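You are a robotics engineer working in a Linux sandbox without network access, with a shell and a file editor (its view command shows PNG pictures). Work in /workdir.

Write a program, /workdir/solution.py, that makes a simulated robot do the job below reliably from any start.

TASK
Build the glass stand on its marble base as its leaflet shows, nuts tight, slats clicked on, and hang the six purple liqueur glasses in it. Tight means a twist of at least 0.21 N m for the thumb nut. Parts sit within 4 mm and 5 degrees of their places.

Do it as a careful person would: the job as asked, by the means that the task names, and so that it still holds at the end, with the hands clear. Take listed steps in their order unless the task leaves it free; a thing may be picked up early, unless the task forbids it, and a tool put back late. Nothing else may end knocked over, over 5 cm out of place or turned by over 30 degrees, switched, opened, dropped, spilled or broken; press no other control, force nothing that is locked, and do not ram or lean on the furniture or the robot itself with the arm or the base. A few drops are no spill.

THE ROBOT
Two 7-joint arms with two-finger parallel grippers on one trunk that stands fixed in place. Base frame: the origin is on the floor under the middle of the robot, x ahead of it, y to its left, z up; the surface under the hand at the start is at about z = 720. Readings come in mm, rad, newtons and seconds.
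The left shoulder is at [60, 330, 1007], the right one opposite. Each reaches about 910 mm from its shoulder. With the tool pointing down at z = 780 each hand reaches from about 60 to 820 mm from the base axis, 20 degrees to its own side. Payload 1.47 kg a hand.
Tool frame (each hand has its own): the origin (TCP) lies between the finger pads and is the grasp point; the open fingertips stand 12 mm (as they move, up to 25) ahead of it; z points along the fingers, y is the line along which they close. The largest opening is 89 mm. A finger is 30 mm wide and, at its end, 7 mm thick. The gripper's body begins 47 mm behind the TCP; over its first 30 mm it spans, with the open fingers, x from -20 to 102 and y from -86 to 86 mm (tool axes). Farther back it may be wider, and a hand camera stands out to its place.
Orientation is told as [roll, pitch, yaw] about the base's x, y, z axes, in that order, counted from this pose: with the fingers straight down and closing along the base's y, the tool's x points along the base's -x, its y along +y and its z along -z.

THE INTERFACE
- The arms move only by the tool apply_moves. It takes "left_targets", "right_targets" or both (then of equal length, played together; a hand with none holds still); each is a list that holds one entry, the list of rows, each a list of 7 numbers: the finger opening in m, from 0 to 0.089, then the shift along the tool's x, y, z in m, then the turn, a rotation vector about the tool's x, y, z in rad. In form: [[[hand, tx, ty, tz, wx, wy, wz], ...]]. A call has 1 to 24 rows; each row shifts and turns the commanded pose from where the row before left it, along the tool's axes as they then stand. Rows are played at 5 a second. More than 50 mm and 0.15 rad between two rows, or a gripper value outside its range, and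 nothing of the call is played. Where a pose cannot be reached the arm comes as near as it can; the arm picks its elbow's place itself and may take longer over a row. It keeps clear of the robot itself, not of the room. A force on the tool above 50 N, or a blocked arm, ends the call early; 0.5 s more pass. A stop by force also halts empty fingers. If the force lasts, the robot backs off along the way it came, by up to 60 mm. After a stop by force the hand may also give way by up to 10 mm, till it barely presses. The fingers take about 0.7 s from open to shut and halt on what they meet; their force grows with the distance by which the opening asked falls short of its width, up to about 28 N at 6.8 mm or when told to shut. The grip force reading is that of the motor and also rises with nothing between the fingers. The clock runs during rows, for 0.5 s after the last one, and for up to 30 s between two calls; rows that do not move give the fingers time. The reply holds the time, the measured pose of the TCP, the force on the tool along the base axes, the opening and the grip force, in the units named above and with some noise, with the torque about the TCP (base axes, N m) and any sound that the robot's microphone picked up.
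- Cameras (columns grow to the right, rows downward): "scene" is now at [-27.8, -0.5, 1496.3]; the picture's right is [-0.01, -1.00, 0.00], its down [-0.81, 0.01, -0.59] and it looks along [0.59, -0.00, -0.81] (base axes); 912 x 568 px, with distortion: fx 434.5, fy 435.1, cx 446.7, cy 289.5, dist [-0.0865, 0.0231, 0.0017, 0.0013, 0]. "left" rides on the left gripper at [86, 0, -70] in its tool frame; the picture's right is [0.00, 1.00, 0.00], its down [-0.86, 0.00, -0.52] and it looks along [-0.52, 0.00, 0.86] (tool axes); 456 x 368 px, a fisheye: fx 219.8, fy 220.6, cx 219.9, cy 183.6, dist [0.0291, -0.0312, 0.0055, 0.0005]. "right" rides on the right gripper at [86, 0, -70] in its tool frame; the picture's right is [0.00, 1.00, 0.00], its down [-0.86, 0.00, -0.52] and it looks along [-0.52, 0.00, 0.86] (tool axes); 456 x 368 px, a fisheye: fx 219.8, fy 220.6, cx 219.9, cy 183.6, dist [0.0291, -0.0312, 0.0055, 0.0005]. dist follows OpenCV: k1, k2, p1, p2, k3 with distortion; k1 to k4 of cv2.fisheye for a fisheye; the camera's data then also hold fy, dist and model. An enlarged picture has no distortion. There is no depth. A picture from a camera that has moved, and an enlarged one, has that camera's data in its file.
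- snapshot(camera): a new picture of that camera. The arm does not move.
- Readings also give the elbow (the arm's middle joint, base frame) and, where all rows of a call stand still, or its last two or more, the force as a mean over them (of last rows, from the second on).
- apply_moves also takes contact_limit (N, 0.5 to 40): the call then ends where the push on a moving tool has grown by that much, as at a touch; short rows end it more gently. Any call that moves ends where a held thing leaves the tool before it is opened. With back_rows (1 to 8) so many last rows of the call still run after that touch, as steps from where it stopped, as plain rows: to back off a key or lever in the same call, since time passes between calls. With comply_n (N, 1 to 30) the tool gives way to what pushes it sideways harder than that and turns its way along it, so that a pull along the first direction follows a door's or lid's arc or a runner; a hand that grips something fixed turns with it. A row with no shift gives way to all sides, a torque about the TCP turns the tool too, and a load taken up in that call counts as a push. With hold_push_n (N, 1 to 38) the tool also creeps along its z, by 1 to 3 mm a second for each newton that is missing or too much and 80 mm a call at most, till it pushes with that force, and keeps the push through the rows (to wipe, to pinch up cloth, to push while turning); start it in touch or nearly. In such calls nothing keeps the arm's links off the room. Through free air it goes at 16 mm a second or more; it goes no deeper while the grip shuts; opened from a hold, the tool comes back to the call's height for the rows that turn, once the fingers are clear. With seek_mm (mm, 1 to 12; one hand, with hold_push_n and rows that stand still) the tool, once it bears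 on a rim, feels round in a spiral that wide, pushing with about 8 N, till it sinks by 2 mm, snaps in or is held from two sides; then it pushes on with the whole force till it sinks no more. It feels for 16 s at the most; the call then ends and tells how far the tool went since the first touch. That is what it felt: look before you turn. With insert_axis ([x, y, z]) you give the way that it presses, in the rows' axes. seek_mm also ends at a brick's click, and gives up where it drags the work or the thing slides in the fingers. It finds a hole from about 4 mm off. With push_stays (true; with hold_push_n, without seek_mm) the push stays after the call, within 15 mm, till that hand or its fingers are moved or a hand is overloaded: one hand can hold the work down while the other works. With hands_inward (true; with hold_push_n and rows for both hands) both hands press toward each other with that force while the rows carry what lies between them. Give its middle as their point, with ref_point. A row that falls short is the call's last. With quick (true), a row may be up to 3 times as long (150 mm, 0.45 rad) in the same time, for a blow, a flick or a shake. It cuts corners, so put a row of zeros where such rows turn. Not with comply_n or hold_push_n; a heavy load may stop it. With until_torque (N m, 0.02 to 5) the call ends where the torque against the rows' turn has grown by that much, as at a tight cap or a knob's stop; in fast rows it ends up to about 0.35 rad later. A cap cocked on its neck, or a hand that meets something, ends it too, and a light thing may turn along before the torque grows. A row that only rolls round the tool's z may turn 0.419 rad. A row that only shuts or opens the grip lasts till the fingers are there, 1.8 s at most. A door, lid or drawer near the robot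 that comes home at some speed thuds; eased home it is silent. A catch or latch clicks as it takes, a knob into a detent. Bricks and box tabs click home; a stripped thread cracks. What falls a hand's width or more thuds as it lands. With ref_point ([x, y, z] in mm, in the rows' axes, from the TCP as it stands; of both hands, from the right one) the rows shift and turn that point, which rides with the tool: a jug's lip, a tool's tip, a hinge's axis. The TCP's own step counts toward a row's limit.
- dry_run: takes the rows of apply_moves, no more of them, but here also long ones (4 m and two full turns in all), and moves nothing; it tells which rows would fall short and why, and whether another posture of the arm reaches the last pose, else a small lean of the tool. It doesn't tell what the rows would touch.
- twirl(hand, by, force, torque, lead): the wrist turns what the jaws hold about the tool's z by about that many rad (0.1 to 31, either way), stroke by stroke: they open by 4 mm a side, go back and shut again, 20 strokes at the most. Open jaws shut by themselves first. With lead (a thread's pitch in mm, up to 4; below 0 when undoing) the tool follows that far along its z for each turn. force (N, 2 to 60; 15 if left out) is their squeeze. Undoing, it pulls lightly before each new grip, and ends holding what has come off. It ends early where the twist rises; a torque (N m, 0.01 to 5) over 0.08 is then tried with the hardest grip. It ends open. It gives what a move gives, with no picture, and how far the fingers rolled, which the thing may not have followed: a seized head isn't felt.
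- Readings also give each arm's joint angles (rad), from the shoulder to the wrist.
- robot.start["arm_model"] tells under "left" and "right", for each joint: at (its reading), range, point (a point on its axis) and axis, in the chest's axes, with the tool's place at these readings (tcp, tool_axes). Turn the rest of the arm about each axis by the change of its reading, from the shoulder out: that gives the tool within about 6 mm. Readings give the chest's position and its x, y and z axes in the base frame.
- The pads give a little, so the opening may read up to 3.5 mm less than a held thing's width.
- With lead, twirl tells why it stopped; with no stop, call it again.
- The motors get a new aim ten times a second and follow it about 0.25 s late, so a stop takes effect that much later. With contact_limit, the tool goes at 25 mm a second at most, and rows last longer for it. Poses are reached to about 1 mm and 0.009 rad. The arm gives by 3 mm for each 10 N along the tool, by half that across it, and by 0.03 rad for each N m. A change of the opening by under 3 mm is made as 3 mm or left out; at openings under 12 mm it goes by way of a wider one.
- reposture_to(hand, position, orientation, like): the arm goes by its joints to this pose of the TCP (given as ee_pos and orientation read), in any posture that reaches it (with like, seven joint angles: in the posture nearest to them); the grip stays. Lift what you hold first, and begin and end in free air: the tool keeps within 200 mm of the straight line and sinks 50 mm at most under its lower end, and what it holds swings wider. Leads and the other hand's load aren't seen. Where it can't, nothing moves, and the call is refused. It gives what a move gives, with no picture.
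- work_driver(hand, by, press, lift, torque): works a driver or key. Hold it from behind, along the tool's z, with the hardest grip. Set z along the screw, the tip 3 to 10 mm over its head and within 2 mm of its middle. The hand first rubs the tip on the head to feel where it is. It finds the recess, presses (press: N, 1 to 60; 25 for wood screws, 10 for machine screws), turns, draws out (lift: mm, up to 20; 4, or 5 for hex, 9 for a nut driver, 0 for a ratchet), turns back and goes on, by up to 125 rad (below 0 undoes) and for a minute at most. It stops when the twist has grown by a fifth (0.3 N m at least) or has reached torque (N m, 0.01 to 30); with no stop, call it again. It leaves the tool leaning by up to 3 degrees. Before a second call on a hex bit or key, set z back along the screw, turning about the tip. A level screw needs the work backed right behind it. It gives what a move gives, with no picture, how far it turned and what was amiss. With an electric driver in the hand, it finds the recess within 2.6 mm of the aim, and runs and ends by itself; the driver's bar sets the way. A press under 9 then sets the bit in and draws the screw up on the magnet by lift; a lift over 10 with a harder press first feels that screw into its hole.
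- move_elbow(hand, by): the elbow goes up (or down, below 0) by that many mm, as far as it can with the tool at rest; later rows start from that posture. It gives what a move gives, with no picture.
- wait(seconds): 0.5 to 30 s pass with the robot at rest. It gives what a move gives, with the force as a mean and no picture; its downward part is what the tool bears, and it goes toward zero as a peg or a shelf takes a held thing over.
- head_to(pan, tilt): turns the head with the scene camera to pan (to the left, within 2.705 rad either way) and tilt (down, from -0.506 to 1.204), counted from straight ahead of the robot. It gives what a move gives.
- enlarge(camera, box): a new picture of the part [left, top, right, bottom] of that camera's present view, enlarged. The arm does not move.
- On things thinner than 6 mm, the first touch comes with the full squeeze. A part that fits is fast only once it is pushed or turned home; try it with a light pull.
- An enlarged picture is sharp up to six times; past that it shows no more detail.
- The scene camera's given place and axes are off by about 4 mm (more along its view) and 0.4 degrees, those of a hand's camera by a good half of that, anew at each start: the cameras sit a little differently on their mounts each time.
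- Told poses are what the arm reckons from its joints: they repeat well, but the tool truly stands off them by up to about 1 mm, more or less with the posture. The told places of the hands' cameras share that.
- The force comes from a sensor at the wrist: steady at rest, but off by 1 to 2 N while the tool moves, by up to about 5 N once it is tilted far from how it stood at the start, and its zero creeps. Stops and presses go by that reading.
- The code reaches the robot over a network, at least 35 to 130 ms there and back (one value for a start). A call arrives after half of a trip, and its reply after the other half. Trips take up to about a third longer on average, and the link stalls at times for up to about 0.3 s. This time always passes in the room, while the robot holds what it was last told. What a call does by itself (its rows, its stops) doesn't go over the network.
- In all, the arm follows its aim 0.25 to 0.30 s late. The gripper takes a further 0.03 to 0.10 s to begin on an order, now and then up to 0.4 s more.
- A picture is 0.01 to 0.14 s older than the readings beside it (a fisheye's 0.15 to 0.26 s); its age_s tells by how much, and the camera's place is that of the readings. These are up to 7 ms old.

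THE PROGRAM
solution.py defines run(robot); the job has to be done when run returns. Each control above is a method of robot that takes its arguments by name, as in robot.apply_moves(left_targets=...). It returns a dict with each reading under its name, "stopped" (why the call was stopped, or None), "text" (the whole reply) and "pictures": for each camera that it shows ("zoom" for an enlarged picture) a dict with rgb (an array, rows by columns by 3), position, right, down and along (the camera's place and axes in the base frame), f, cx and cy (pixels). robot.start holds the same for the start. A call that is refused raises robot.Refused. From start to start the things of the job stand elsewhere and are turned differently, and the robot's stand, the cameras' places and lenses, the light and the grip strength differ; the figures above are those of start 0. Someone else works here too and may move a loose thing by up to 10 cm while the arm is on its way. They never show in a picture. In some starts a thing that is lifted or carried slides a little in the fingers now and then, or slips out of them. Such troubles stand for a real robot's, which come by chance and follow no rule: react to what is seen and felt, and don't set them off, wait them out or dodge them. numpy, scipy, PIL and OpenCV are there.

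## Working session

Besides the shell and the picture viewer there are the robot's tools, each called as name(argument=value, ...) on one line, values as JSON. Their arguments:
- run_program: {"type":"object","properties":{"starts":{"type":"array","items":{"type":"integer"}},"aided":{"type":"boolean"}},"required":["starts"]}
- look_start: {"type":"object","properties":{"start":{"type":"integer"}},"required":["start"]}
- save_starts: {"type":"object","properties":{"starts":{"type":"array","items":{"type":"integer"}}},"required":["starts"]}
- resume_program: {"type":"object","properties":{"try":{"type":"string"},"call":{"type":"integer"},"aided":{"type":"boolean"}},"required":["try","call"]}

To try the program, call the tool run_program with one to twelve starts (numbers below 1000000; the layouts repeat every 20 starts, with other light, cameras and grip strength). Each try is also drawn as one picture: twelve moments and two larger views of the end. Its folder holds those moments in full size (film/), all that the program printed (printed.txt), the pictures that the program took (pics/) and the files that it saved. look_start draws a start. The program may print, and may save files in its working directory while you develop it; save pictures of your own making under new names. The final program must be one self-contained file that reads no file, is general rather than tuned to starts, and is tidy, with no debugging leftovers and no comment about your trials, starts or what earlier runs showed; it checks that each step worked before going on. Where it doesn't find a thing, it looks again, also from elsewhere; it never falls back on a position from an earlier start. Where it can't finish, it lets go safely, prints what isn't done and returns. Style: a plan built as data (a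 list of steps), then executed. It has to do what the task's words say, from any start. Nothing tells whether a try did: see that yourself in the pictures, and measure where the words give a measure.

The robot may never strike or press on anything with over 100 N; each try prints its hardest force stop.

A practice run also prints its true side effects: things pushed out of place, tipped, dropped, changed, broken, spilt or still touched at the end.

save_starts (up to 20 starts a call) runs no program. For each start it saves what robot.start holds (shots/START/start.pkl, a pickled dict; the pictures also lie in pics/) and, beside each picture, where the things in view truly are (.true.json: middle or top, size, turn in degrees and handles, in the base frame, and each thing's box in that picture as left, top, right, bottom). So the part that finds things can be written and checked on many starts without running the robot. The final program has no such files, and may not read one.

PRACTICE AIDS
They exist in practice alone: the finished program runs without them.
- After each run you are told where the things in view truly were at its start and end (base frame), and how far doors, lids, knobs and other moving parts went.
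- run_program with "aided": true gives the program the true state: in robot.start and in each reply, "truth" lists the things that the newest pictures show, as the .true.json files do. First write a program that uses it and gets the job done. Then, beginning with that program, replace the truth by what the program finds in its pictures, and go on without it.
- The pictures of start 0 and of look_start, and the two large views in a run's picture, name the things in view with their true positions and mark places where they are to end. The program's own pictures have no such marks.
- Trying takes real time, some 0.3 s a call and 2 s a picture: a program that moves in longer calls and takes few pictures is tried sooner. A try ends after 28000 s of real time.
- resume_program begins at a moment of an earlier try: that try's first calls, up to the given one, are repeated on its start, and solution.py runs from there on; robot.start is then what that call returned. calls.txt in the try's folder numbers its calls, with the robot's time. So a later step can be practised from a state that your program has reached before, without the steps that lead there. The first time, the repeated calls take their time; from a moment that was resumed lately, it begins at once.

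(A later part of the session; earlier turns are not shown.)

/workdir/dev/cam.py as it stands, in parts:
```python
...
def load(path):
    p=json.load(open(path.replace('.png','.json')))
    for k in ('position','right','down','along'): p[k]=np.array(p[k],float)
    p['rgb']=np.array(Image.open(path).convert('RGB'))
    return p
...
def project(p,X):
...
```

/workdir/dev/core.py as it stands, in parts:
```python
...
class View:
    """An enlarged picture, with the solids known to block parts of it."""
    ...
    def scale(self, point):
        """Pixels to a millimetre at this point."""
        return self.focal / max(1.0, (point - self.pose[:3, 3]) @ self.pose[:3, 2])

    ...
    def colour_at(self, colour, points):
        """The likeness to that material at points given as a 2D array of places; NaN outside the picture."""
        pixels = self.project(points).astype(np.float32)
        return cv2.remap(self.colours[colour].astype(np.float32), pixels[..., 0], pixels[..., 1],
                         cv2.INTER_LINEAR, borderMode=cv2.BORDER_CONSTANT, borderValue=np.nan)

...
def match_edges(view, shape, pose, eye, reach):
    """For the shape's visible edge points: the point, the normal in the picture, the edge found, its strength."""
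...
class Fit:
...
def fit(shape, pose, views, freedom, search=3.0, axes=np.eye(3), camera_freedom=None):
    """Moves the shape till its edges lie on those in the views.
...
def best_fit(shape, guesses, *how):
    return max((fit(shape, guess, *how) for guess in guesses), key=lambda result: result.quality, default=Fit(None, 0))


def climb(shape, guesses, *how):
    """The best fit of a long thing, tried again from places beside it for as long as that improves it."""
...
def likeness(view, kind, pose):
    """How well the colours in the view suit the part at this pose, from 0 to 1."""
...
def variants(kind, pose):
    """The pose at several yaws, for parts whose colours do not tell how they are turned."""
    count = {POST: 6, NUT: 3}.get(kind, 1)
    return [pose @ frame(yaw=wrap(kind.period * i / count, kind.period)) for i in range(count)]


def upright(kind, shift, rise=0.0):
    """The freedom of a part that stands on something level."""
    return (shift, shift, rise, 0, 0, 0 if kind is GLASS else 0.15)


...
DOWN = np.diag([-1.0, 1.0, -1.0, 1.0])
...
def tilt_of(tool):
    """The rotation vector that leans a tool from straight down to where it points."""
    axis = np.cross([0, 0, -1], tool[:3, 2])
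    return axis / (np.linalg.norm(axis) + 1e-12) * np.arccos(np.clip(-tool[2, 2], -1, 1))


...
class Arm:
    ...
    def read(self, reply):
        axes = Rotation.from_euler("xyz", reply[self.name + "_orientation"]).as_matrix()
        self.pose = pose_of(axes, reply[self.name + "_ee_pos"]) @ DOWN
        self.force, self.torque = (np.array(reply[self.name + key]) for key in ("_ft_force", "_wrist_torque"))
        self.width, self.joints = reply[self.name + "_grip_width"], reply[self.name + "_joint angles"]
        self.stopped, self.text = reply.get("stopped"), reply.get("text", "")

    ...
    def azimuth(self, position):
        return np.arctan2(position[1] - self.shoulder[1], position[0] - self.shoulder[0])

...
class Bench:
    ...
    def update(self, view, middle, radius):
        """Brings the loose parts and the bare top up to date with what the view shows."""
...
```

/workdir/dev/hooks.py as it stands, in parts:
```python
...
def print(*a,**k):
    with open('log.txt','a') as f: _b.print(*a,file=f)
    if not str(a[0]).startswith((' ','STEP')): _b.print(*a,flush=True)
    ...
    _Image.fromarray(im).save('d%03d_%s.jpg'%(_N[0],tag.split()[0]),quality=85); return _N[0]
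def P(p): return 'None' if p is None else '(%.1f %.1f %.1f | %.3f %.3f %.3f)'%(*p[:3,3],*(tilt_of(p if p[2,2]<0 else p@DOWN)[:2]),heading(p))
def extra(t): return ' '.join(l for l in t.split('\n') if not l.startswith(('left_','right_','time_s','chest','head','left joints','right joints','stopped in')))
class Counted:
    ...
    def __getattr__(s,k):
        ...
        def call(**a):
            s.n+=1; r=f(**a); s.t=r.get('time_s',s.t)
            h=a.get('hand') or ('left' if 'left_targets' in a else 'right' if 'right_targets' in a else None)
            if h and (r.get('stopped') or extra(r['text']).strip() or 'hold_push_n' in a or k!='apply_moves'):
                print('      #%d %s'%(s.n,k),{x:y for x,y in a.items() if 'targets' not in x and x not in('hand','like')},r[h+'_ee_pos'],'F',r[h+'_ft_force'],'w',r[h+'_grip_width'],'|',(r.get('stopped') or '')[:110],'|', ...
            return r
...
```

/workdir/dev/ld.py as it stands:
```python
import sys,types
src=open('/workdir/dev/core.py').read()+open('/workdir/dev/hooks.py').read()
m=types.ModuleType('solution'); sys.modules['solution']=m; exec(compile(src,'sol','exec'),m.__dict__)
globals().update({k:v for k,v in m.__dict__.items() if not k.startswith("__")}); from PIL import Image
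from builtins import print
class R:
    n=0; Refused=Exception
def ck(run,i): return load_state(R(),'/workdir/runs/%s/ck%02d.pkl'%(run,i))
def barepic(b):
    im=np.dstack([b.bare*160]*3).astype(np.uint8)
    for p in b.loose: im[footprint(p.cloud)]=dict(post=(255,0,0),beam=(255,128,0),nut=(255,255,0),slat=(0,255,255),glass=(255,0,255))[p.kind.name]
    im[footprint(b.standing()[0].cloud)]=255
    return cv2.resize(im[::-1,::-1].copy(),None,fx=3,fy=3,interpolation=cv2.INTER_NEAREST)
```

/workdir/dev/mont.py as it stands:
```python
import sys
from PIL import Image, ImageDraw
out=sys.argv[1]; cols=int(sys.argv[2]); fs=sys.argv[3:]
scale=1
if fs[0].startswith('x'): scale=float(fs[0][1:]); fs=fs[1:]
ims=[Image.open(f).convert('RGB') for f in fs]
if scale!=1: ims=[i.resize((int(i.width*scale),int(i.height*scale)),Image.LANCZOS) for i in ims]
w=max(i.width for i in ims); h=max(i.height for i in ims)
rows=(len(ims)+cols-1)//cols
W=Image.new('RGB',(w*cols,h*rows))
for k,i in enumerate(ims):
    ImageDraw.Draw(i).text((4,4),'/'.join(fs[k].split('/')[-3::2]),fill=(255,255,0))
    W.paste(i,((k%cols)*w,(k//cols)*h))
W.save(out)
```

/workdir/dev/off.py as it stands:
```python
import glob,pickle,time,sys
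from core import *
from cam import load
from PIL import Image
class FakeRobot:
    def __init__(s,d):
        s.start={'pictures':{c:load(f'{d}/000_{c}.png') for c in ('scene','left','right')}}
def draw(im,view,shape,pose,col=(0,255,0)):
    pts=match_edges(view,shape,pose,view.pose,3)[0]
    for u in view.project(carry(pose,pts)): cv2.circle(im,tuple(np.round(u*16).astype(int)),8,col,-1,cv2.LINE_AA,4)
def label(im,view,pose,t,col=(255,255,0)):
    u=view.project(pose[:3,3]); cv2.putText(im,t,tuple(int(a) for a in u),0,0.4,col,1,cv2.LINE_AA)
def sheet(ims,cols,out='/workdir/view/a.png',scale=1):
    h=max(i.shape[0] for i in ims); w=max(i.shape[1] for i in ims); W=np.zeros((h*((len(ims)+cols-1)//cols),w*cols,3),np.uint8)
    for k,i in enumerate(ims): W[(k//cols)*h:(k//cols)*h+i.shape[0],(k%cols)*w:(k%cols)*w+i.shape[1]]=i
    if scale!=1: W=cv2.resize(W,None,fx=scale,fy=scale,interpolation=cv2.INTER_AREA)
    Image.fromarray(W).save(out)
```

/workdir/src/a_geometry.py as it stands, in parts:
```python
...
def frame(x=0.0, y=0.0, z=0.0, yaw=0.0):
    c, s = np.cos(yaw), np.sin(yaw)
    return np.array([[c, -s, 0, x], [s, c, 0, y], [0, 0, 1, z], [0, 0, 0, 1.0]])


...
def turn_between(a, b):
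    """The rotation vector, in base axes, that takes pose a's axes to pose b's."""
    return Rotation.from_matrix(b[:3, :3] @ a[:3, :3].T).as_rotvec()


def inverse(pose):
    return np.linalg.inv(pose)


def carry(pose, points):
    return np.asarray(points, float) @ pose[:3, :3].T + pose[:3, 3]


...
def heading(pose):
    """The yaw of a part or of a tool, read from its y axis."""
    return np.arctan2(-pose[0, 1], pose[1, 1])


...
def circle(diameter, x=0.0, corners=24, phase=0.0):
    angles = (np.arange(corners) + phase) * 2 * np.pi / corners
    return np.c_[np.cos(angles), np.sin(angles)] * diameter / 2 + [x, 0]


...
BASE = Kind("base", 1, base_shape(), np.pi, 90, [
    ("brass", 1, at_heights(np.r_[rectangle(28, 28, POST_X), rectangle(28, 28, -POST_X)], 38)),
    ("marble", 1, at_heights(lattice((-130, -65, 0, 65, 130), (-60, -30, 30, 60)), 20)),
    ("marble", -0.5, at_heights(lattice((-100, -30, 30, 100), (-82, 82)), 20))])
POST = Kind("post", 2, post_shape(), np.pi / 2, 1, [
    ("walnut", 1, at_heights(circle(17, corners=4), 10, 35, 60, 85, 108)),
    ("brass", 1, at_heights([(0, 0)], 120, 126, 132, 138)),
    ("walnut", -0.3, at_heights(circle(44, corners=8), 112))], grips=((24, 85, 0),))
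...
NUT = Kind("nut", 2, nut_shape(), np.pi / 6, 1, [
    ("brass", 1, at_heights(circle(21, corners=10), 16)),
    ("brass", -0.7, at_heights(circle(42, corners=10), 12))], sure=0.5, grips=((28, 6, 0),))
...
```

View /workdir/view/a.png

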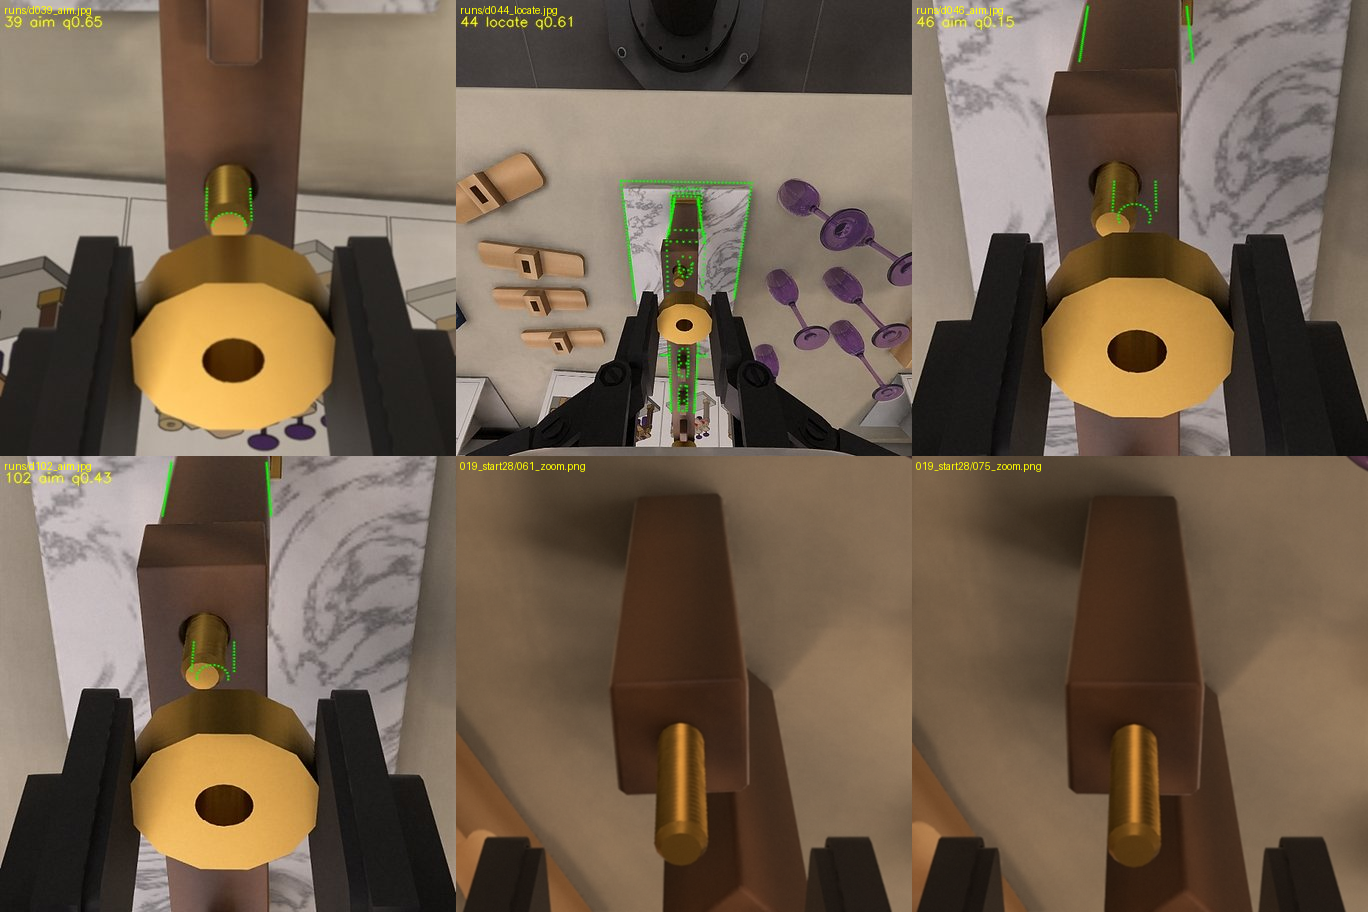

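```bash
cd /workdir/dev; python - <<'E'
s=open('hooks.py').read()
s=s.replace("'stopped in')))","'stopped in','stops so far')))")
s=s.replace("(r.get('stopped') or '')[:110],'|',extra(r['text'])[:200])","(r.get('stopped') or '').replace('the force on the tool changed by as much as was asked','TOUCH').split('; the commanded')[0].replace('stopped in ','')[:90],'|',extra(r['text'])[:160])")
s=s.replace("print('      #%d %s'%(s.n,k),{x:y for x,y in a.items() if 'targets' not in x and x not in('hand','like')}","print('      #%d %s'%(s.n,k.replace('apply_moves','')),' '.join('%s=%s'%(x[:4],y) for x,y in a.items() if 'targets' not in x and x not in('hand','like','position','orientation'))")
s=s.replace("'%(*p[:3,3],*(tilt","'.replace('0.000','0')%(*p[:3,3],*(tilt")
s=s.replace("def P(p): return 'None' if p is None else '(%.1f %.1f %.1f | %.3f %.3f %.3f)'.replace('0.000','0')%(*p[:3,3],*(tilt_of(p if p[2,2]<0 else p@DOWN)[:2]),heading(p))","def P(p): return 'None' if p is None else ('(%.1f %.1f %.1f|%.3f %.3f %.3f)'%(*p[:3,3],*(tilt_of(p if p[2,2]<0 else p@DOWN)[:2]),heading(p))).replace('-0.000','0').replace('0.000','0').replace(' 720.0|0 0 ','|').replace(' 0.0',' .0').replace('-0.0','-.0')")
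open('hooks.py','w').write(s)
E
cat > lg.sh <<'E'
#!/bin/bash
# lg.sh run fromstep tostep [egrep -v pattern]
awk -v a=$2 -v b=$3 '/^STEP/{n=$2} n>=a&&n<=b' /workdir/runs/$1/log.txt | grep -v "apply_moves.*|  | stops so far" | egrep -v "${4:-^   update|grasped True}" | sed 's/stopped in //; s/the force on the tool changed.*now l[a-z ]*/TOUCH/; s/ 720.0 | 0.000 0.000//g; s/apply_moves //; s/stops so far.*//' | cut -c1-${W:-200}
E
chmod +x lg.sh; ./lg.sh 019_start30 2 3 "^   update|grasped True|hold" | head -48
```

```text
STEP 2 bring the base within reach  call 38 t 61 real 67
   DRAG [-76.92 -21.98  -0.  ]
   locate True (597.9 -17.4 0.028) -> (597.8 -17.6 0.027) q0.99 d[12]
   locate True (597.8 -17.6 0.027) -> (531.9 -36.5 0.036) q0.80 d[13]
STEP 3 stand the far post in its socket  call 50 t 88 real 91
   grasp left post (562.0 218.4 -0.195) tool (562.0 218.4 829.8 | 0.000 0.000 1.376) room 10.1 play 9 wrist 1.59
      #68 {} [636.9, 1.4, 1011.7] F [-0.5, -0.1, -1.0] w 24.0 |  | left hand out of reach, approached as far as the arm can: row 9 (row 9: joint 1 at its end (1 is at the shoulder); short by 9.0 mm an
      #69 {} [637.3, 0.6, 1011.7] F [-0.4, -0.1, -1.1] w 24.0 |  | left hand out of reach, approached as far as the arm can: row 1 (row 1: joint 1 at its end (1 is at the shoulder); short by 17.0 mm a
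   locate True (531.9 -36.5 0.036) -> (530.8 -36.8 0.038) q0.94 d[17]
      #72 {'contact_limit': 3} [639.3, -1.1, 998.8] F [-0.4, -0.2, -0.6] w 24.0 |  | left hand out of reach, approached as far as the arm can: row 2 (row 2: joint 1 at its end (1 is at the shoulder); 
   aim  (530.8 -36.8 0.038) -> (530.8 -36.9 0.037) q0.96 d[19]
      #75 {} [640.3, -4.5, 980.7] F [0.1, -0.3, -0.8] w 24.0 |  | left hand out of reach, approached as far as the arm can: row 2 (row 2: joint 1 at its end (1 is at the shoulder); short by 10.0 mm an
      #76 {} [641.6, -6.2, 970.3] F [0.2, -0.5, -0.7] w 24.0 |  | left hand out of reach, approached as far as the arm can: row 1 (row 1: joint 1 at its end (1 is at the shoulder); short by 3.0 mm and
      #77 {} [642.2, -7.3, 960.9] F [-0.3, -0.6, -1.1] w 24.0 |  | left hand out of reach, approached as far as the arm can: row 1 (row 1: joint 1 at its end (1 is at the shoulder); short by 5.0 mm an
      #78 {} [643.0, -7.6, 953.9] F [-0.4, -0.3, -0.7] w 24.0 |  | left hand out of reach, approached as far as the arm can: row 1 (row 1: joint 1 at its end (1 is at the shoulder); short by 6.0 mm an
      #79 {} [643.7, -8.7, 946.6] F [0.3, -0.3, -1.0] w 24.0 |  | left hand out of reach, approached as far as the arm can: row 1 (row 1: joint 1 at its end (1 is at the shoulder); short by 8.0 mm and
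      #80 {} [644.8, -8.9, 941.5] F [-0.5, -0.8, -1.1] w 24.0 |  | left hand out of reach, approached as far as the arm can: row 1 (row 1: joint 1 at its end (1 is at the shoulder); short by 7.0 mm an
      #81 {} [644.5, -9.4, 936.3] F [-0.1, -0.3, -0.8] w 24.0 |  | left hand out of reach, approached as far as the arm can: row 1 (row 1: joint 1 at its end (1 is at the shoulder); short by 9.0 mm an
      #82 {} [645.1, -9.5, 932.2] F [-0.1, -0.4, -0.7] w 24.0 |  | left hand out of reach, approached as far as the arm can: row 1 (row 1: joint 1 at its end (1 is at the shoulder); short by 10.0 mm a
      #83 {'contact_limit': 4} [646.2, -11.2, 920.5] F [0.0, -0.4, -0.7] w 24.0 |  | left hand out of reach, approached as far as the arm can: row 5 (row 5: joint 1 at its end (1 is at the shoulder); 
      #84 {'contact_limit': 4} [646.7, -12.1, 908.2] F [-0.5, -0.1, -0.8] w 24.0 |  | left hand out of reach, approached as far as the arm can: row 6 (row 6: joint 1 at its end (1 is at the shoulder);
      #86 {} [648.8, -15.2, 868.6] F [-1.8, 1.5, 6.9] w 24.0 |  | left hand out of reach, approached as far as the arm can: row 3 (row 3: joint 1 at its end (1 is at the shoulder); short by 4.0 mm and
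   seated it does not go in (648.8 -15.2 868.6 | -0.026 -0.044 0.086) home (646.3 -32.8 849.8 | -0.004 -0.024 0.037)
Trying to stand the far post in its socket: it does not go in.
      #87 {} [649.1, -13.7, 874.8] F [-0.2, -0.4, -0.8] w 24.0 |  | left hand out of reach, approached as far as the arm can: row 1 (row 1: joint 1 at its end (1 is at the shoulder); short by 7.0 mm a
   locate True (530.8 -36.9 0.037) -> (531.2 -35.4 0.036) q0.89 d[20]
   locate True (531.2 -35.4 0.036) -> (531.0 -36.8 0.037) q0.98 d[21]
      #95 {} [583.0, -34.7, 1015.5] F [-0.7, -0.6, -1.0] w 24.0 |  | left hand out of reach, approached as far as the arm can: row 3 (row 3: joint 1 at its end (1 is at the shoulder); short by 19.0 mm
      #96 {} [585.0, -33.4, 1015.4] F [0.1, -0.4, -1.0] w 24.0 |  | left hand out of reach, approached as far as the arm can: row 1 (row 1: joint 1 at its end (1 is at the shoulder); short by 31.0 mm 
   locate True (531.0 -36.8 0.037) -> (530.9 -36.6 0.037) q0.98 d[26]
      #99 {'contact_limit': 3} [594.3, -32.8, 997.4] F [-0.3, -0.7, -0.8] w 24.0 |  | left hand out of reach, approached as far as the arm can: row 2 (row 2: joint 1 at its end (1 is at the shoulder);
   aim  (530.9 -36.6 0.037) -> (530.9 -36.4 0.037) q0.98 d[28]
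      #102 {} [607.8, -30.8, 965.9] F [-0.4, -0.4, -1.0] w 24.0 |  | left hand out of reach, approached as far as the arm can: row 3 (row 3: joint 1 at its end (1 is at the shoulder); short by 7.0 mm 
      #103 {} [614.2, -30.1, 953.5] F [-0.3, -0.2, -0.8] w 24.0 |  | left hand out of reach, approached as far as the arm can: row 2 (row 2: joint 1 at its end (1 is at the shoulder); short by 14.0 mm
      #104 {} [617.9, -28.9, 943.9] F [-0.4, -0.1, -0.6] w 24.0 |  | left hand out of reach, approached as far as the arm can: row 1 (row 1: joint 1 at its end (1 is at the shoulder); short by 5.0 mm 
      #105 {} [621.2, -28.3, 936.6] F [-0.8, -0.5, -0.5] w 24.0 |  | left hand out of reach, approached as far as the arm can: row 1 (row 1: joint 1 at its end (1 is at the shoulder); short by 5.0 mm 
      #106 {} [624.7, -27.1, 930.5] F [-0.1, -0.4, -0.9] w 24.0 |  | left hand out of reach, approached as far as the arm can: row 1 (row 1: joint 1 at its end (1 is at the shoulder); short by 7.0 mm 
      #107 {} [626.9, -26.6, 926.4] F [0.3, -0.4, -0.4] w 24.0 |  | left hand out of reach, approached as far as the arm can: row 1 (row 1: joint 1 at its end (1 is at the shoulder); short by 8.0 mm a
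      #108 {} [627.8, -26.8, 921.8] F [-0.4, -0.7, -0.7] w 24.0 |  | left hand out of reach, approached as far as the arm can: row 1 (row 1: joint 1 at its end (1 is at the shoulder); short by 9.0 mm 
      #109 {} [629.9, -26.0, 916.6] F [0.2, -0.3, -1.1] w 24.0 |  | left hand out of reach, approached as far as the arm can: row 1 (row 1: joint 1 at its end (1 is at the shoulder); short by 8.0 mm a
      #110 {'contact_limit': 4} [632.8, -25.5, 905.4] F [0.0, -0.3, -1.0] w 24.0 |  | left hand out of reach, approached as far as the arm can: row 5 (row 5: joint 1 at its end (1 is at the shoulder);
      #113 {} [638.2, -26.5, 867.6] F [-2.6, -0.6, 5.9] w 24.0 |  | left hand out of reach, approached as far as the arm can: row 2 (row 2: joint 1 at its end (1 is at the shoulder); short by 5.0 mm a
   seated it does not go in (638.2 -26.5 867.6 | -0.011 -0.060 0.053) home (645.8 -32.7 848.8 | 0.001 -0.067 0.038)
Trying to stand the far post in its socket: it does not go in.
      #114 {} [639.5, -23.7, 872.1] F [-0.1, -0.4, -0.5] w 24.0 |  | left hand out of reach, approached as far as the arm can: row 1 (row 1: joint 1 at its end (1 is at the shoulder); short by 9.0 mm 
   locate True (530.9 -36.4 0.037) -> (531.1 -36.7 0.037) q0.89 d[29]
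   locate True (531.1 -36.7 0.037) -> (531.2 -36.3 0.037) q0.98 d[30]
      #127 {'contact_limit': 5.0} [466.2, 129.7, 854.6] F [0.1, -0.6, -1.1] w 24.0 | row 12 (left hand): TOUCH| 
```

```bash
cd /workdir/dev; W=330 ./lg.sh 019_start22 6 8 "hold|twirl" | cut -c1-150 | head -30; grep -A3 "STEP 0" ../runs/019_start22/log.txt | tail -1; echo; W=150 ./lg.sh 019_start33 3 3 "hold|twirl" | head -16
```

```text
STEP 6 set the far nut on its stud  call 159 t 224 real 245
   update d34 g(246,233)85* g(361,211)82* g(305,280)67* g(444,210)71 g(560,197)87 g(504,179)79 n(329,350)92* n(229,73)85 s(233,-154)87 s(383,-179)78 s
   grasp left nut (328.8 350.5 -0.179) tool (328.8 350.5 750.6 | 0.000 0.000 -2.274) room 3.6 play 9 wrist 3.93
   grasped True w 27.9
   locate True (418.0 69.3 0.011) -> (418.6 69.2 0.010) q0.81 d[37]
   aim  (418.6 69.2 0.010) -> (419.1 68.9 0.010) q0.95 d[39]
      #194 {'contact_limit': 4} [537.9, 69.7, 913.8] F [-0.2, 0.4, -0.7] w 27.9 | row 4 (left hand): TOUCH| 
   seated  (538.6 67.4 907.6 | 0.004 0.007 0.537) home (537.7 70.1 900.0 | -0.003 0.005 0.534)
STEP 7 tighten the far nut  call 198 t 298 real 336
   measure (537.1 70.0 870.0 | 0.000 0.000 0.010) -> (536.2 69.8 871.4 | 0.002 -0.001 -0.212) q0.99 d[40]
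STEP 8 set the near nut on its stud  call 221 t 491 real 562
   update d41 g(362,214)97* g(246,233)85 g(305,280)67 g(444,210)71 g(560,197)87 g(504,179)79 n(229,74)87* s(233,-154)87 s(383,-179)78 s(477,-177)76 s(
   SET ASIDE nut (228.6 73.5 0.182)
   update d42 g(361,214)97* g(246,233)85 g(305,280)67 g(444,210)71 g(560,197)87 g(504,179)79 n(228,74)81* s(233,-154)87 s(383,-179)78 s(477,-177)76 s(
   grasp left nut (228.0 73.8 0.008) tool (221.7 77.4 753.9 | -0.148 -0.261 -0.516) room 21.8 play 9 wrist 0.49
   update d43 g(361,214)91* g(246,233)85 g(305,280)67 g(444,210)71 g(560,197)87 g(504,179)79 n(228,74)81* s(233,-154)87 s(383,-179)78 s(477,-177)76 s(
   grasped False w 36.3
   update d44 g(362,214)97* g(246,233)85 g(305,280)67 g(444,210)71 g(560,197)87 g(504,179)79 n(229,74)87* s(233,-154)87 s(383,-179)78 s(477,-177)76 s(
   SET ASIDE nut (228.7 73.7 0.187)
   update d45 g(360,214)98* g(246,233)85 g(305,280)67 g(444,210)71 g(560,197)87 g(504,179)79 n(228,74)81* s(233,-154)87 s(383,-179)78 s(477,-177)76 s(
   grasp left nut (227.8 74.1 -0.179) tool (220.6 75.4 753.9 | -0.053 -0.295 -0.179) room 26.7 play 9 wrist 0.83
   update d46 g(361,214)96* g(246,233)85 g(305,280)67 g(444,210)71 g(560,197)87 g(504,179)79 s(233,-154)87 s(383,-179)78 s(477,-177)76 s(562,-157)87
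   grasped False w 36.3
   SEARCH nut
   update d47 g(246,233)96* g(361,212)89* g(306,281)85* g(444,210)71 g(560,197)87 g(504,179)79 s(233,-154)87 s(383,-179)78 s(477,-177)76 s(562,-157)87
   update d48 g(442,211)93* g(359,212)86* g(503,179)66* g(563,197)46* g(246,233)96 g(306,281)85 s(233,-154)87 s(383,-179)78 s(477,-177)76 s(562,-157)8
   update d49 g(442,211)93 g(359,212)86 g(503,179)66 g(563,197)46 g(246,233)96 g(306,281)85 s(232,-154)99* s(383,-179)78
   update d50 g(442,211)93 g(359,212)86 g(503,179)66 g(563,197)46 g(246,233)96 g(306,281)85 s(474,-176)97* s(382,-179)90* s(561,-155)85* s(232,-154)99
   update d51 g(360,214)97* g(246,235)91* g(442,211)93 g(503,179)66 g(563,197)46 g(306,281)85 s(474,-176)97 s(382,-179)90 s(561,-155)85 s(232,-154)99
   update d52 g(442,212)95* g(503,181)94* g(560,199)92* g(358,213)86* g(246,235)91 g(306,281)85 s(474,-176)97 s(382,-179)90 s(561,-155)85 s(232,-154)9
   update d3 b(379,-38)87* g(443,212)95* g(359,214)93* g(304,283)92* g(244,235)89* g(503,182)80* g(560,200)79* n(327,352)92* n(226,74)82* p(425,362)86* p(554,328)71* s(475,-178)90* s(381,-180)82* s(230,-155)78* s(562,-157)70*

STEP 3 stand the far post in its socket  call 78 t 146 real 138
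   update d18 b(460,-200)100 g(509,346)83* g(600,336)79* g(527,257)74* g(614,249)74* g(429,339)91 g(427,244)89 n(698,243)82* n(350,191)88 p(656,361)90
   grasp left post (656.4 361.0 -0.307) tool (656.4 361.0 829.8 | 0.000 0.000 1.264) room 13.4 play 9 wrist 1.21
   update d19 b(460,-200)100 g(508,346)83* g(600,336)80* g(527,257)72* g(614,248)72* g(429,339)91 g(427,244)89 n(698,243)81* n(350,191)88 p(656,361)90
   grasped False w 32.8
   update d20 b(460,-200)100 g(508,346)82* g(600,336)80* g(527,257)73* g(613,249)73* g(429,339)91 g(427,244)89 n(697,243)81* n(350,191)88 p(656,361)90
   grasp left post (656.3 361.1 -0.302) tool (656.3 361.1 829.8 | 0.000 0.000 1.268) room 13.3 play 9 wrist 1.22
   update d21 b(460,-200)100 g(509,346)83* g(600,336)82* g(527,257)74* g(614,248)73* g(429,339)91 g(427,244)89 n(697,243)80* n(350,191)88 p(538,400)77
   grasped False w 32.8
   update d22 b(460,-200)100 g(431,340)93* g(528,257)92* g(614,247)87* g(509,346)86* g(601,336)82* g(427,244)89 n(697,243)80 n(350,191)88 p(539,400)87
   grasp left post (538.8 399.8 0.371) tool (538.8 399.8 829.8 | 0.000 0.000 1.942) room 12.1 play 9 wrist 1.80
   update d23 b(460,-200)100 g(431,340)89* g(528,257)86* g(510,346)73* g(601,336)64* g(614,247)87 g(427,244)89 n(697,243)80 n(350,191)88 p(539,400)86*
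   grasped False w 32.8
   update d24 b(460,-200)100 g(431,340)93* g(527,257)93* g(614,248)88* g(600,336)84* g(510,346)73 g(427,244)89 n(697,243)80 n(350,191)88 p(539,400)86*
   grasp left post (538.8 400.0 0.375) tool (538.8 400.0 829.8 | 0.000 0.000 1.946) room 12.1 play 9 wrist 1.80
   update d25 b(460,-200)100 g(431,340)90* g(528,257)87* g(510,346)72* g(600,336)65* g(614,248)88 g(427,244)89 n(697,243)80 n(350,191)88 s(566,-94)81 
```

```bash
cd /workdir/dev; cat > t11.py <<'E'
from ld import *
from cam import load
import pickle,glob
st=pickle.load(open('../shots/0/start.pkl','rb'))
for n in ('left','right'):
    m=st['arm_model'][n]; print(n,m.keys())
    for j in m['joints']: print(j)
    print(m['tcp'],m['tool_axes'])
def test(run,i,pic,arm,kind,pose):
    J=ck(run,i); v=View(load(f'../runs/{run}/pics/{pic}_zoom.png'),J.arms[arm].camera)
    r=best_fit(kind.shape,variants(kind,pose),[v],upright(kind,4),4); r=fit(kind.shape,r.pose,[v],upright(kind,2),2)
    print(run,pic,P(r.pose),'edge %.2f like %.2f'%(r.quality,likeness(v,kind,r.pose)),[(c,round(float(np.nanmean(v.colour_at(c,carry(r.pose,p)[None]))),2)) for c,w,p in kind.probes])
    return v,r
test('019_start28',3,'061',0,POST,frame(495,331.5,720,-.481))
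test('019_start28',3,'075',0,POST,frame(495,331.5,720,-.481))
E
python t11.py; ls ../runs/019_start22/pics | grep png | sed -n 30,50p | tr '\n' ' '; echo;  ls ../runs/019_start33/pics | grep png | sed -n 18,32p | tr '\n' ' '
```

```text
left dict_keys(['at', 'range', 'point', 'axis', 'slides', 'tcp', 'tool_axes'])
156_zoom.png 161_zoom.png 165_zoom.png 168_zoom.png 171_zoom.png 187_zoom.png 192_zoom.png 199_zoom.png 207_zoom.png 212_zoom.png 216_zoom.png 257_zoom.png 260_zoom.png 263_zoom.png 268_zoom.png 271_zoom.png 274_zoom.png 278_zoom.png 283_zoom.png 286_zoom.png 290_zoom.png 
071_zoom.png 076_zoom.png 078_zoom.png 089_zoom.png 098_zoom.png 101_zoom.png 107_zoom.png 110_zoom.png 114_zoom.png 120_zoom.png 123_zoom.png 127_zoom.png 133_zoom.png 136_zoom.png 140_zoom.png Traceback (most recent call last):
  File "/workdir/dev/t11.py", line 7, in <module>
    for j in m['joints']: print(j)
             ~^^^^^^^^^^
KeyError: 'joints'
```

```bash
cd /workdir/dev; sed -i "s/    for j in m\['joints'\]: print(j)/    for j in zip(m['at'],m['range'],m['point'],m['axis']): print(j)/" t11.py; cat >> t11.py <<'E'
test('019_start22',8,'268',0,NUT,frame(228,73.8,720,0))
test('019_start22',8,'283',0,NUT,frame(228,73.8,720,0))
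test('019_start33',3,'107',0,POST,frame(656.4,361,720,-.307))
test('019_start33',3,'133',0,POST,frame(538.8,399.8,720,.37))
E
python t11.py; cd ..; python dev/mont.py view/a.png 3 runs/019_start22/pics/{268,283}_zoom.png runs/019_start33/pics/{107,133}_zoom.png runs/019_start29/d14{0,2}_*.jpg
```

```text
left dict_keys(['at', 'range', 'point', 'axis', 'slides', 'tcp', 'tool_axes'])
(0.50946, [-3.05433, 3.05433], [60.0, 330.0, 0.0], [0.0, 0.0, -1.0])
(-0.08831, [-2.02458, 2.05949], [60.0, 330.0, 0.0], [0.4877, 0.873, 0.0])
(0.01833, [-3.05433, 3.05433], [37.4, 342.6, 291.9], [0.0771, -0.0431, -0.9961])
(1.92388, [-0.05236, 3.15905], [82.6, 316.3, 296.5], [0.5036, 0.8639, 0.0016])
(0.0007, [-3.05433, 3.05433], [385.7, 139.6, 281.7], [-0.834, 0.4857, 0.2616])
(1.3062, [-1.65806, 3.10669], [385.7, 139.6, 281.7], [0.5035, 0.864, 0.001])
(-2.61415, [-3.05433, 3.05433], [451.4, 101.4, 184.7], [-0.0005, -0.0009, 1.0])
[451.5, 101.5, 34.9] [[-1.0, 0.0001, -0.0005], [0.0001, 1.0, 0.0009], [0.0005, 0.0009, -1.0]]
right dict_keys(['at', 'range', 'point', 'axis', 'slides', 'tcp', 'tool_axes'])
(1.09711, [-3.05433, 3.05433], [60.0, -330.0, 0.0], [0.0, 0.0, 1.0])
(-0.52814, [-2.02458, 2.05949], [60.0, -330.0, 0.0], [-0.8899, 0.4561, 0.0])
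(-0.78871, [-3.05433, 3.05433], [-7.3, -461.4, 253.1], [-0.2298, -0.4485, 0.8637])
(2.12651, [-0.05236, 3.15905], [40.4, -449.9, 271.7], [-0.3477, 0.8668, 0.3575])
(-0.37298, [-3.05433, 3.05433], [368.4, -326.0, 290.4], [0.8934, 0.422, -0.154])
(1.41843, [-1.65806, 3.10669], [368.4, -326.0, 290.4], [-0.4274, 0.904, -0.0027])
(-2.70299, [-3.05433, 3.05433], [437.0, -293.9, 193.2], [-0.0009, -0.0034, -1.0])
[436.9, -294.4, 43.4] [[-1.0, -0.003, 0.0009], [-0.003, 1.0, -0.0034], [-0.0009, -0.0034, -1.0]]
019_start28 061 (494.6 330.8|-0.380) edge 0.55 like 0.94 [('walnut', 0.95), ('brass', 1.0), ('walnut', 0.25)]
019_start28 075 (494.6 330.8|-0.386) edge 0.55 like 0.94 [('walnut', 0.95), ('brass', 1.0), ('walnut', 0.25)]
019_start22 268 (228.4 74.3|0.183) edge 0.97 like 0.10 [('brass', 0.13), ('brass', 0.04)]
019_start22 283 (228.3 74.0|0.192) edge 0.99 like 0.05 [('brass', 0.1), ('brass', 0.07)]
019_start33 107 (656.2 361.9|-0.292) edge 0.51 like 0.96 [('walnut', 0.95), ('brass', 1.0), ('walnut', 0.12)]
019_start33 133 (538.3 400.3|0.408) edge 0.46 like 0.94 [('walnut', 0.95), ('brass', 1.0), ('walnut', 0.25)]
```

View /workdir/view/a.png

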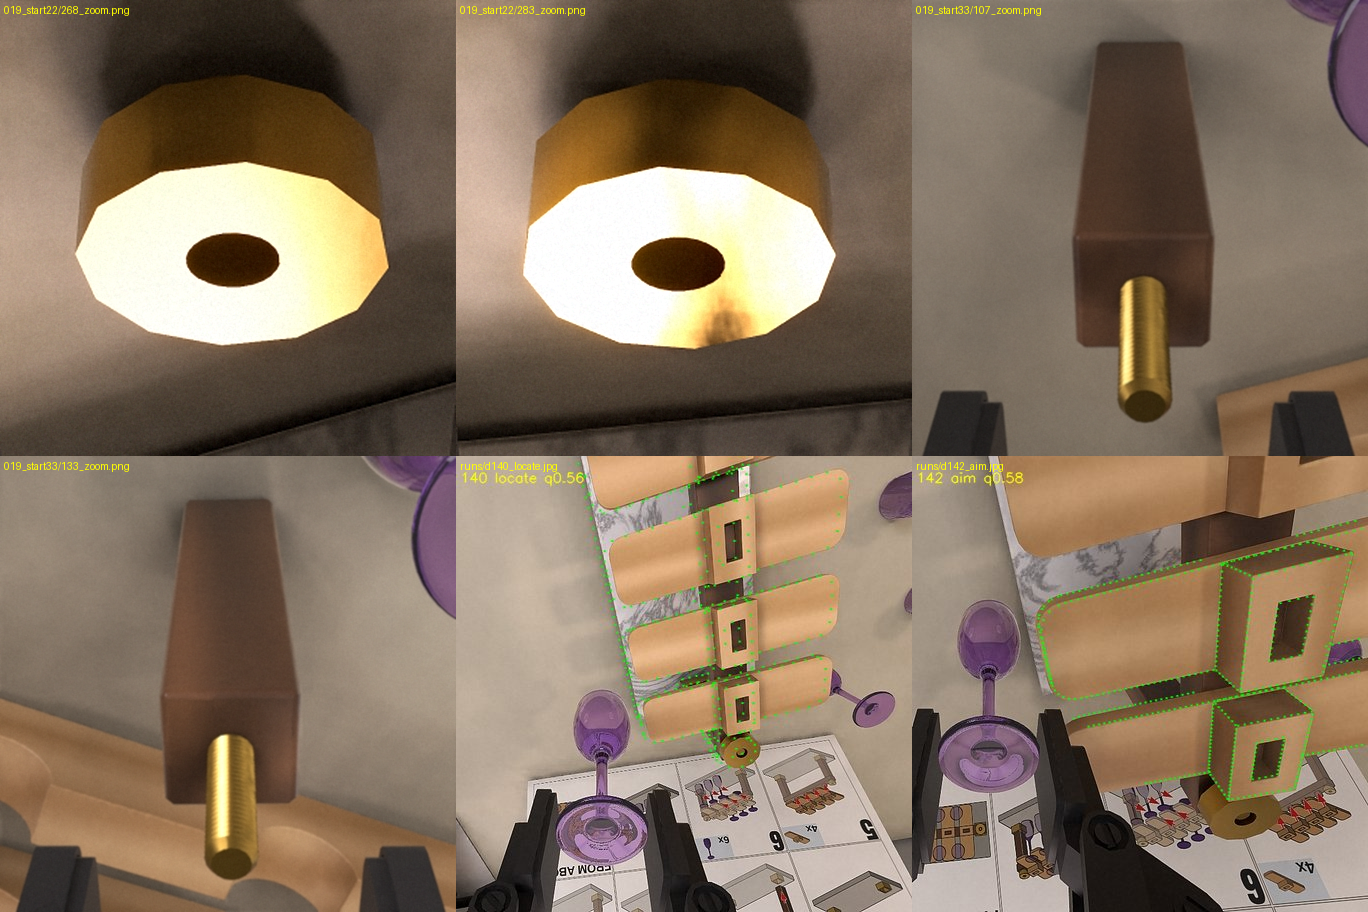

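```bash
cd /workdir/dev; cat > t12.py <<'E'
from ld import *
import glob
for run in ('019_start29','019_start22','019_start30','019_start31'):
    for f in sorted(glob.glob(f'../runs/{run}/ck*.pkl'))[2::2]:
        J=ck(run,int(f[-6:-4])); a=J.arm
        print(run[-2:],f[-6:-4],a.name[0],a.pose[:3,3].round(),np.array(a.joints)[:5],'az %.2f'%a.azimuth(a.pose[:3,3]))
E
python t12.py
cat > t13.py <<'E'
from ld import *
from cam import load
from off import sheet
ims=[]
for run,pic,pose in (('019_start28','061',frame(495,331.5,720,-.4)),('019_start33','107',frame(656.4,361,720,-.307)),('019_start33','133',frame(538.8,399.8,720,.37))):
    J=ck(run,3); v=View(load(f'../runs/{run}/pics/{pic}_zoom.png'),J.arms[0].camera)
    print(v.camera.correction[:3,3])
    for fr in (upright(POST,4),(4,4,3,0,0,.15),(4,4,3,.02,.02,.15)):
        r=fit(POST.shape,pose,[v],fr,4); r=fit(POST.shape,r.pose,[v],fr,2); print(P(r.pose),'%.2f'%r.quality)
        if fr[3]==0:
            im=v.rgb.copy(); pts=match_edges(v,POST.shape,r.pose,v.pose,3)[0]
            for u in v.project(carry(r.pose,pts))[::2]: cv2.circle(im,tuple(np.round(u*16).astype(int)),8,(0,255,0),-1,cv2.LINE_AA,4)
            ims.append(im[:,110:350])
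sheet(ims,6)
E
python t13.py
```

```text
29 02 r [360.  14. 909.] [ 1.77  0.04 -0.92  2.19  0.04] az 0.86
29 04 l [593.  16. 886.] [ 2.86 -1.23 -1.62  1.41 -1.24] az -0.53
29 06 r [478.  14. 920.] [ 2.77 -1.17 -1.47  1.72 -1.16] az 0.69
29 08 r [595.  15. 938.] [ 3.03 -1.   -1.87  1.22 -0.94] az 0.57
29 10 l [360.  14. 940.] [ 0.87 -0.09 -0.06  2.22 -0.01] az -0.81
29 12 r [504.  15. 930.] [ 2.82 -0.9  -1.72  1.63 -0.89] az 0.66
29 14 r [400.  13. 937.] [ 2.6  -0.66 -1.57  1.99 -0.7 ] az 0.79
29 16 l [477. -31. 947.] [ 0.92  0.29 -0.24  1.74  0.08] az -0.71
29 18 l [528.  62. 947.] [ 0.94  0.27 -0.47  1.79  0.15] az -0.52
29 20 l [425.  61. 947.] [ 0.68 -0.04 -0.05  2.14  0.02] az -0.64
22 02 r [300.  69. 910.] [ 1.98  0.09 -0.97  2.15  0.09] az 1.03
22 04 l [535.  69. 887.] [ 2.56 -1.05 -1.62  1.8  -1.09] az -0.50
22 06 r [418.  68. 920.] [ 2.89 -1.13 -1.49  1.75 -1.12] az 0.84
22 08 l [537.  71. 939.] [ 2.57 -0.87 -1.65  1.73 -0.89] az -0.50
30 02 r [479. -20. 910.] [ 1.75  0.64 -1.33  1.89  0.68] az 0.64
31 02 r [331. 140. 910.] [ 1.16  0.3  -0.12  1.83  0.04] az 1.05
31 04 l [563. 121. 887.] [ 0.81  0.35 -0.47  1.87  0.19] az -0.39
31 06 l [449. 130. 921.] [ 1.01 -0.05 -0.54  2.23 -0.02] az -0.48
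31 08 l [567. 120. 938.] [ 0.25  0.29  0.16  1.76 -0.05] az -0.39
[ 1.11  0.74 -1.39]
(494.6 330.8|-0.382) 0.54
(494.8 330.7 720.5|0 0 -0.378) 0.58
(494.5 331.5 716.8|-.001 -.016 -0.410) 0.73
[-0.36  0.39  1.68]
(656.2 361.9|-0.293) 0.51
(656.5 363.0 718.3|0 0 -0.297) 0.66
(656.6 361.2 717.9|-.017 0 -0.315) 0.67
[-0.36  0.39  1.68]
(538.3 400.3|0.408) 0.46
(537.7 401.6 718.0|0 0 0.399) 0.64
(538.6 400.1 717.1|-.017 -.009 0.386) 0.64
```

View /workdir/view/a.png

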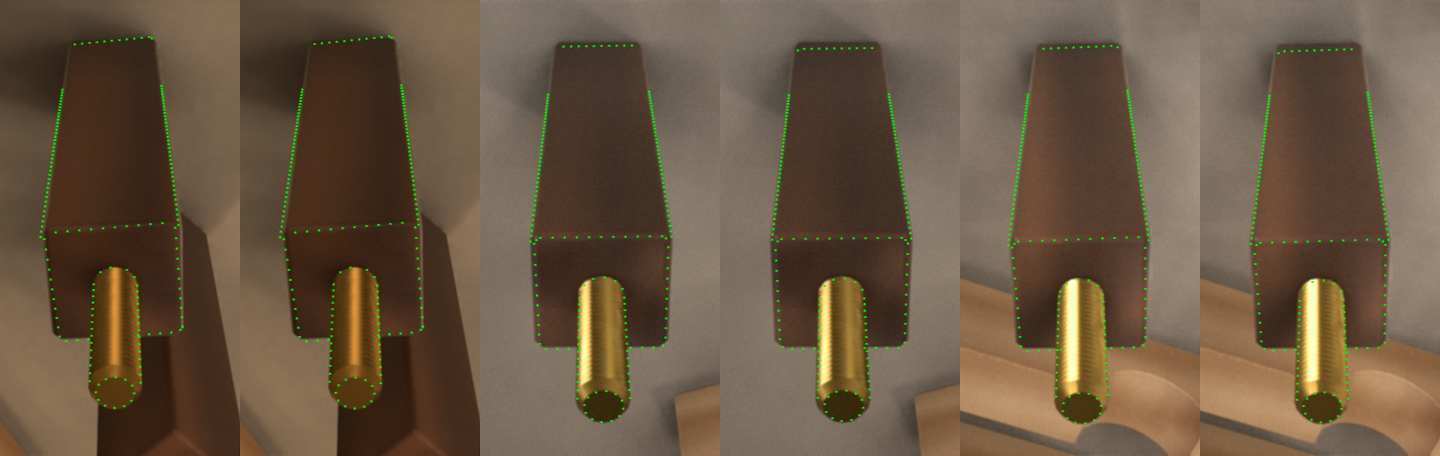

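```bash
cd /workdir/dev; cat > t14.py <<'E'
from ld import *
import pickle,glob
from types import SimpleNamespace as NS
from multiprocessing import Pool
def mkview(t,cam):
    rgb,told,f,c,bl=t
    v=View(dict(rgb=rgb,right=told[:3,0],down=told[:3,1],along=told[:3,2],position=told[:3,3],f=f,cx=c[0],cy=c[1]),cam,bl); return v
def one(a):
    s,n=a; d=pickle.load(open(f'../runs/018_start{s}/cal.pkl','rb')); out=[]; res={}
    for sel in ([0,1,2,3],[0,1,2,3,4,5]):
        cam=NS(correction=np.eye(4)); V=[mkview(d[n][0][i],cam) for i in sel]
        pose=climb(BASE.shape,[d['stand']],V[:1],(4,4,4,.005,.005,.03),4).pose; r=Fit(frame(*pose[:2,3],720,heading(pose)),0)
        for search,shift in ((5,2.5),(1.5,1.5),(1,1.5)):
            r=fit(BASE.shape,r.pose,V,upright(BASE,5),search,camera_freedom=[shift,shift,2*shift]+[shift/400]*3)
        out.append(np.r_[cam.correction[:3,3],turn_between(np.eye(4),cam.correction)*1000,r.quality,r.pose[:2,3]])
    for v in V:
        pts,nor,found,st=match_edges(v,BASE.shape,r.pose,v.pose,max(3,1.2*v.scale(carry(r.pose,(-118,0,30)))))
        px=v.project(carry(r.pose,pts))
        for p,nn,f,w,u in zip(pts,nor,found,st,px):
            if w<0.5 or p[0]>0: continue
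            q=p-[-118,0,0]
            if abs(p[2]-20)<.1 and abs(p[1])>69: g,dv='slab side',np.array([0,np.sign(p[1]),0])
            elif abs(p[2]-20)<.1 and p[0]<-140: g,dv='slab end',np.array([-1,0,0])
            else:
                ax=0 if abs(q[0])>abs(q[1])+.01 else 1; dv=np.zeros(3); dv[ax]=np.sign(q[ax])
                g='sock '+('hole' if max(abs(q[:2]))<13 else 'top' if p[2]>39.9 else 'bot' if p[2]<20.1 else 'vert')
            k=(v.project(carry(r.pose,p+dv))-u)@nn
            facing=(carry(inverse(r.pose),v.pose[:3,3])-p)@dv>0
            if abs(k)>0.3*v.scale(carry(r.pose,p)): res.setdefault(g+(' facing' if facing else ' away'),[]).append((f-u)@nn/k)
    return s,n,out,{k:np.median(v) for k,v in res.items()}
if __name__=='__main__':
    R=Pool(2).map(one,[(s,n) for s in (21,23,24,25,26,27,28,30) for n in ('left','right')])
    for s,n,o,_ in R: print(s,n[0],o[0],o[1])
    for k in sorted(R[0][3]): x=[r[3][k] for r in R if k in r[3]]; print(k,'%.2f +- %.2f'%(np.mean(x),np.std(x)))
    print(np.mean([r[2][1] for r in R],0)[:7],np.std([r[2][1] for r in R],0)[:7])
E
time python t14.py
```

```text
21 l [  1.42  -0.7   -2.16  -5.24  -1.7   -1.71   0.78 380.14  67.04] [  1.28  -0.8   -2.34  -5.88  -0.66  -3.53   0.76 380.1   67.26]
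21 r [ -1.32   0.65   0.48  -2.26   0.57   0.83   0.83 379.89  67.3 ] [ -1.43   0.61   0.19  -2.59   0.98   1.18   0.8  379.87  67.26]
23 l [  1.81  -0.69  -1.51  -2.1    3.26   0.99   0.84 466.22 -37.67] [  1.85  -0.4   -1.56  -0.77   3.09  -0.61   0.83 466.27 -37.45]
23 r [ -0.49   1.84  -4.39  -5.02  -1.07  -0.53   0.88 466.7  -38.05] [ -0.5    1.75  -4.56  -5.5   -1.48   2.23   0.88 466.67 -38.42]
24 l [  0.54   0.95  -0.51  -5.93  -0.23  -0.21   0.84 462.5  143.19] [  0.71   1.27  -0.67  -4.45  -1.92   4.51   0.85 462.53 142.55]
24 r [  3.1   -0.97   0.06  -4.76  -1.23  -2.11   0.87 462.   143.21] [  3.42  -0.8    0.04  -3.88  -3.41   4.17   0.83 461.99 142.24]
25 l [  1.03   0.48  -1.53  -4.38   0.54  -0.76   0.8  524.89 -15.32] [  0.81   0.6   -1.73  -3.63   2.57  -6.1    0.77 524.9  -14.64]
25 r [  1.95  -0.31   1.09  -4.87   0.15  -1.39   0.81 525.   -15.14] [  1.89   0.02   1.08  -3.09   0.66  -3.54   0.82 525.05 -14.81]
26 l [ -1.35   0.71   0.67  -5.38   1.99   2.15   0.83 485.95  32.91] [ -1.56   0.86   0.47  -4.78   3.28   0.2    0.81 485.96  33.19]
26 r [  0.24   0.24  -0.55   0.13   1.4    1.11   0.86 485.51  32.7 ] [  0.49   0.38  -0.96   0.69  -0.54   5.58   0.82 485.53  32.15]
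27 l [ -0.35  -0.02  -6.89  -1.36  -1.24  -0.93   0.89 481.63 -59.99] [ -0.26   0.28  -6.93  -0.02  -1.83  -0.43   0.88 481.65 -59.99]
27 r [  1.43   2.29   1.93  -0.76  -2.9   -2.48   0.9  481.61 -59.53] [  1.57   2.37   1.69  -0.3   -4.3    0.5    0.84 481.55 -59.89]
28 l [  1.12   0.87  -1.55  -2.07  -0.13  -0.48   0.89 451.34  70.6 ] [  0.91   0.89  -1.7   -1.94   1.42  -3.8    0.88 451.31  71.08]
28 r [ -1.9    0.08  -0.68  -7.14  -0.19   0.91   0.84 450.55  70.07] [ -1.57   0.31  -0.97  -5.61  -2.34   5.43   0.81 450.52  69.55]
30 l [ -1.09   1.2   -4.94  -3.21  -0.66  -0.06   0.8  597.68 -17.37] [ -0.9    1.3   -5.08  -3.03  -2.18   3.6    0.76 597.74 -17.85]
30 r [  2.17  -2.04  -4.69  -1.57  -2.53  -2.68   0.76 597.43 -17.32] [  2.25  -1.94  -4.71  -1.3   -2.99  -0.81   0.75 597.45 -17.64]
slab end away -0.51 +- 0.25
slab end facing -0.09 +- 0.27
slab side away -0.05 +- 0.03
slab side facing 0.26 +- 0.08
sock bot facing 0.04 +- 0.08
sock hole away 0.03 +- 0.05
sock hole facing -0.04 +- 0.08
sock top away 0.15 +- 0.06
sock top facing 0.13 +- 0.12
sock vert away 0.20 +- 0.07
sock vert facing 0.14 +- 0.40
[ 0.56  0.42 -1.73 -2.88 -0.6   0.54  0.82] [1.44 1.03 2.36 2.04 2.29 3.46 0.04]
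real	0m13.113s
user	0m22.416s
sys	0m0.135s
```

```bash
cd /workdir/dev; cat > t15.py <<'E'
from ld import *
from cam import load,project,R as RR
from off import sheet
import pickle
def pinhole(p,f=440,size=(700,330),c=(350,60)):
    u,v=np.meshgrid(np.arange(size[0]),np.arange(size[1])); d=np.stack([(u-c[0])/f,(v-c[1])/f,np.ones(u.shape)],-1)@RR(p).T
    uv=project(p,p['position']+d*100).astype(np.float32)
    q=dict(p); q.update(rgb=cv2.remap(p['rgb'],uv[...,0],uv[...,1],cv2.INTER_CUBIC),f=f,cx=c[0],cy=c[1]); return q
if __name__=='__main__':
    ims=[]
    for s,n in ((21,'left'),(27,'left')):
        p=pinhole(load(f'../runs/018_start{s}/pics/000_{n}.png')); ims.append(p['rgb'])
    ims+=[load('../runs/019_start29/pics/%s'%f)['rgb'] for f in sorted(x for x in __import__('os').listdir('../runs/019_start29/pics') if x.endswith('zoom.png'))[5:7]]
    sheet(ims,2)
E
python t15.py
```

```text
(no output)
```

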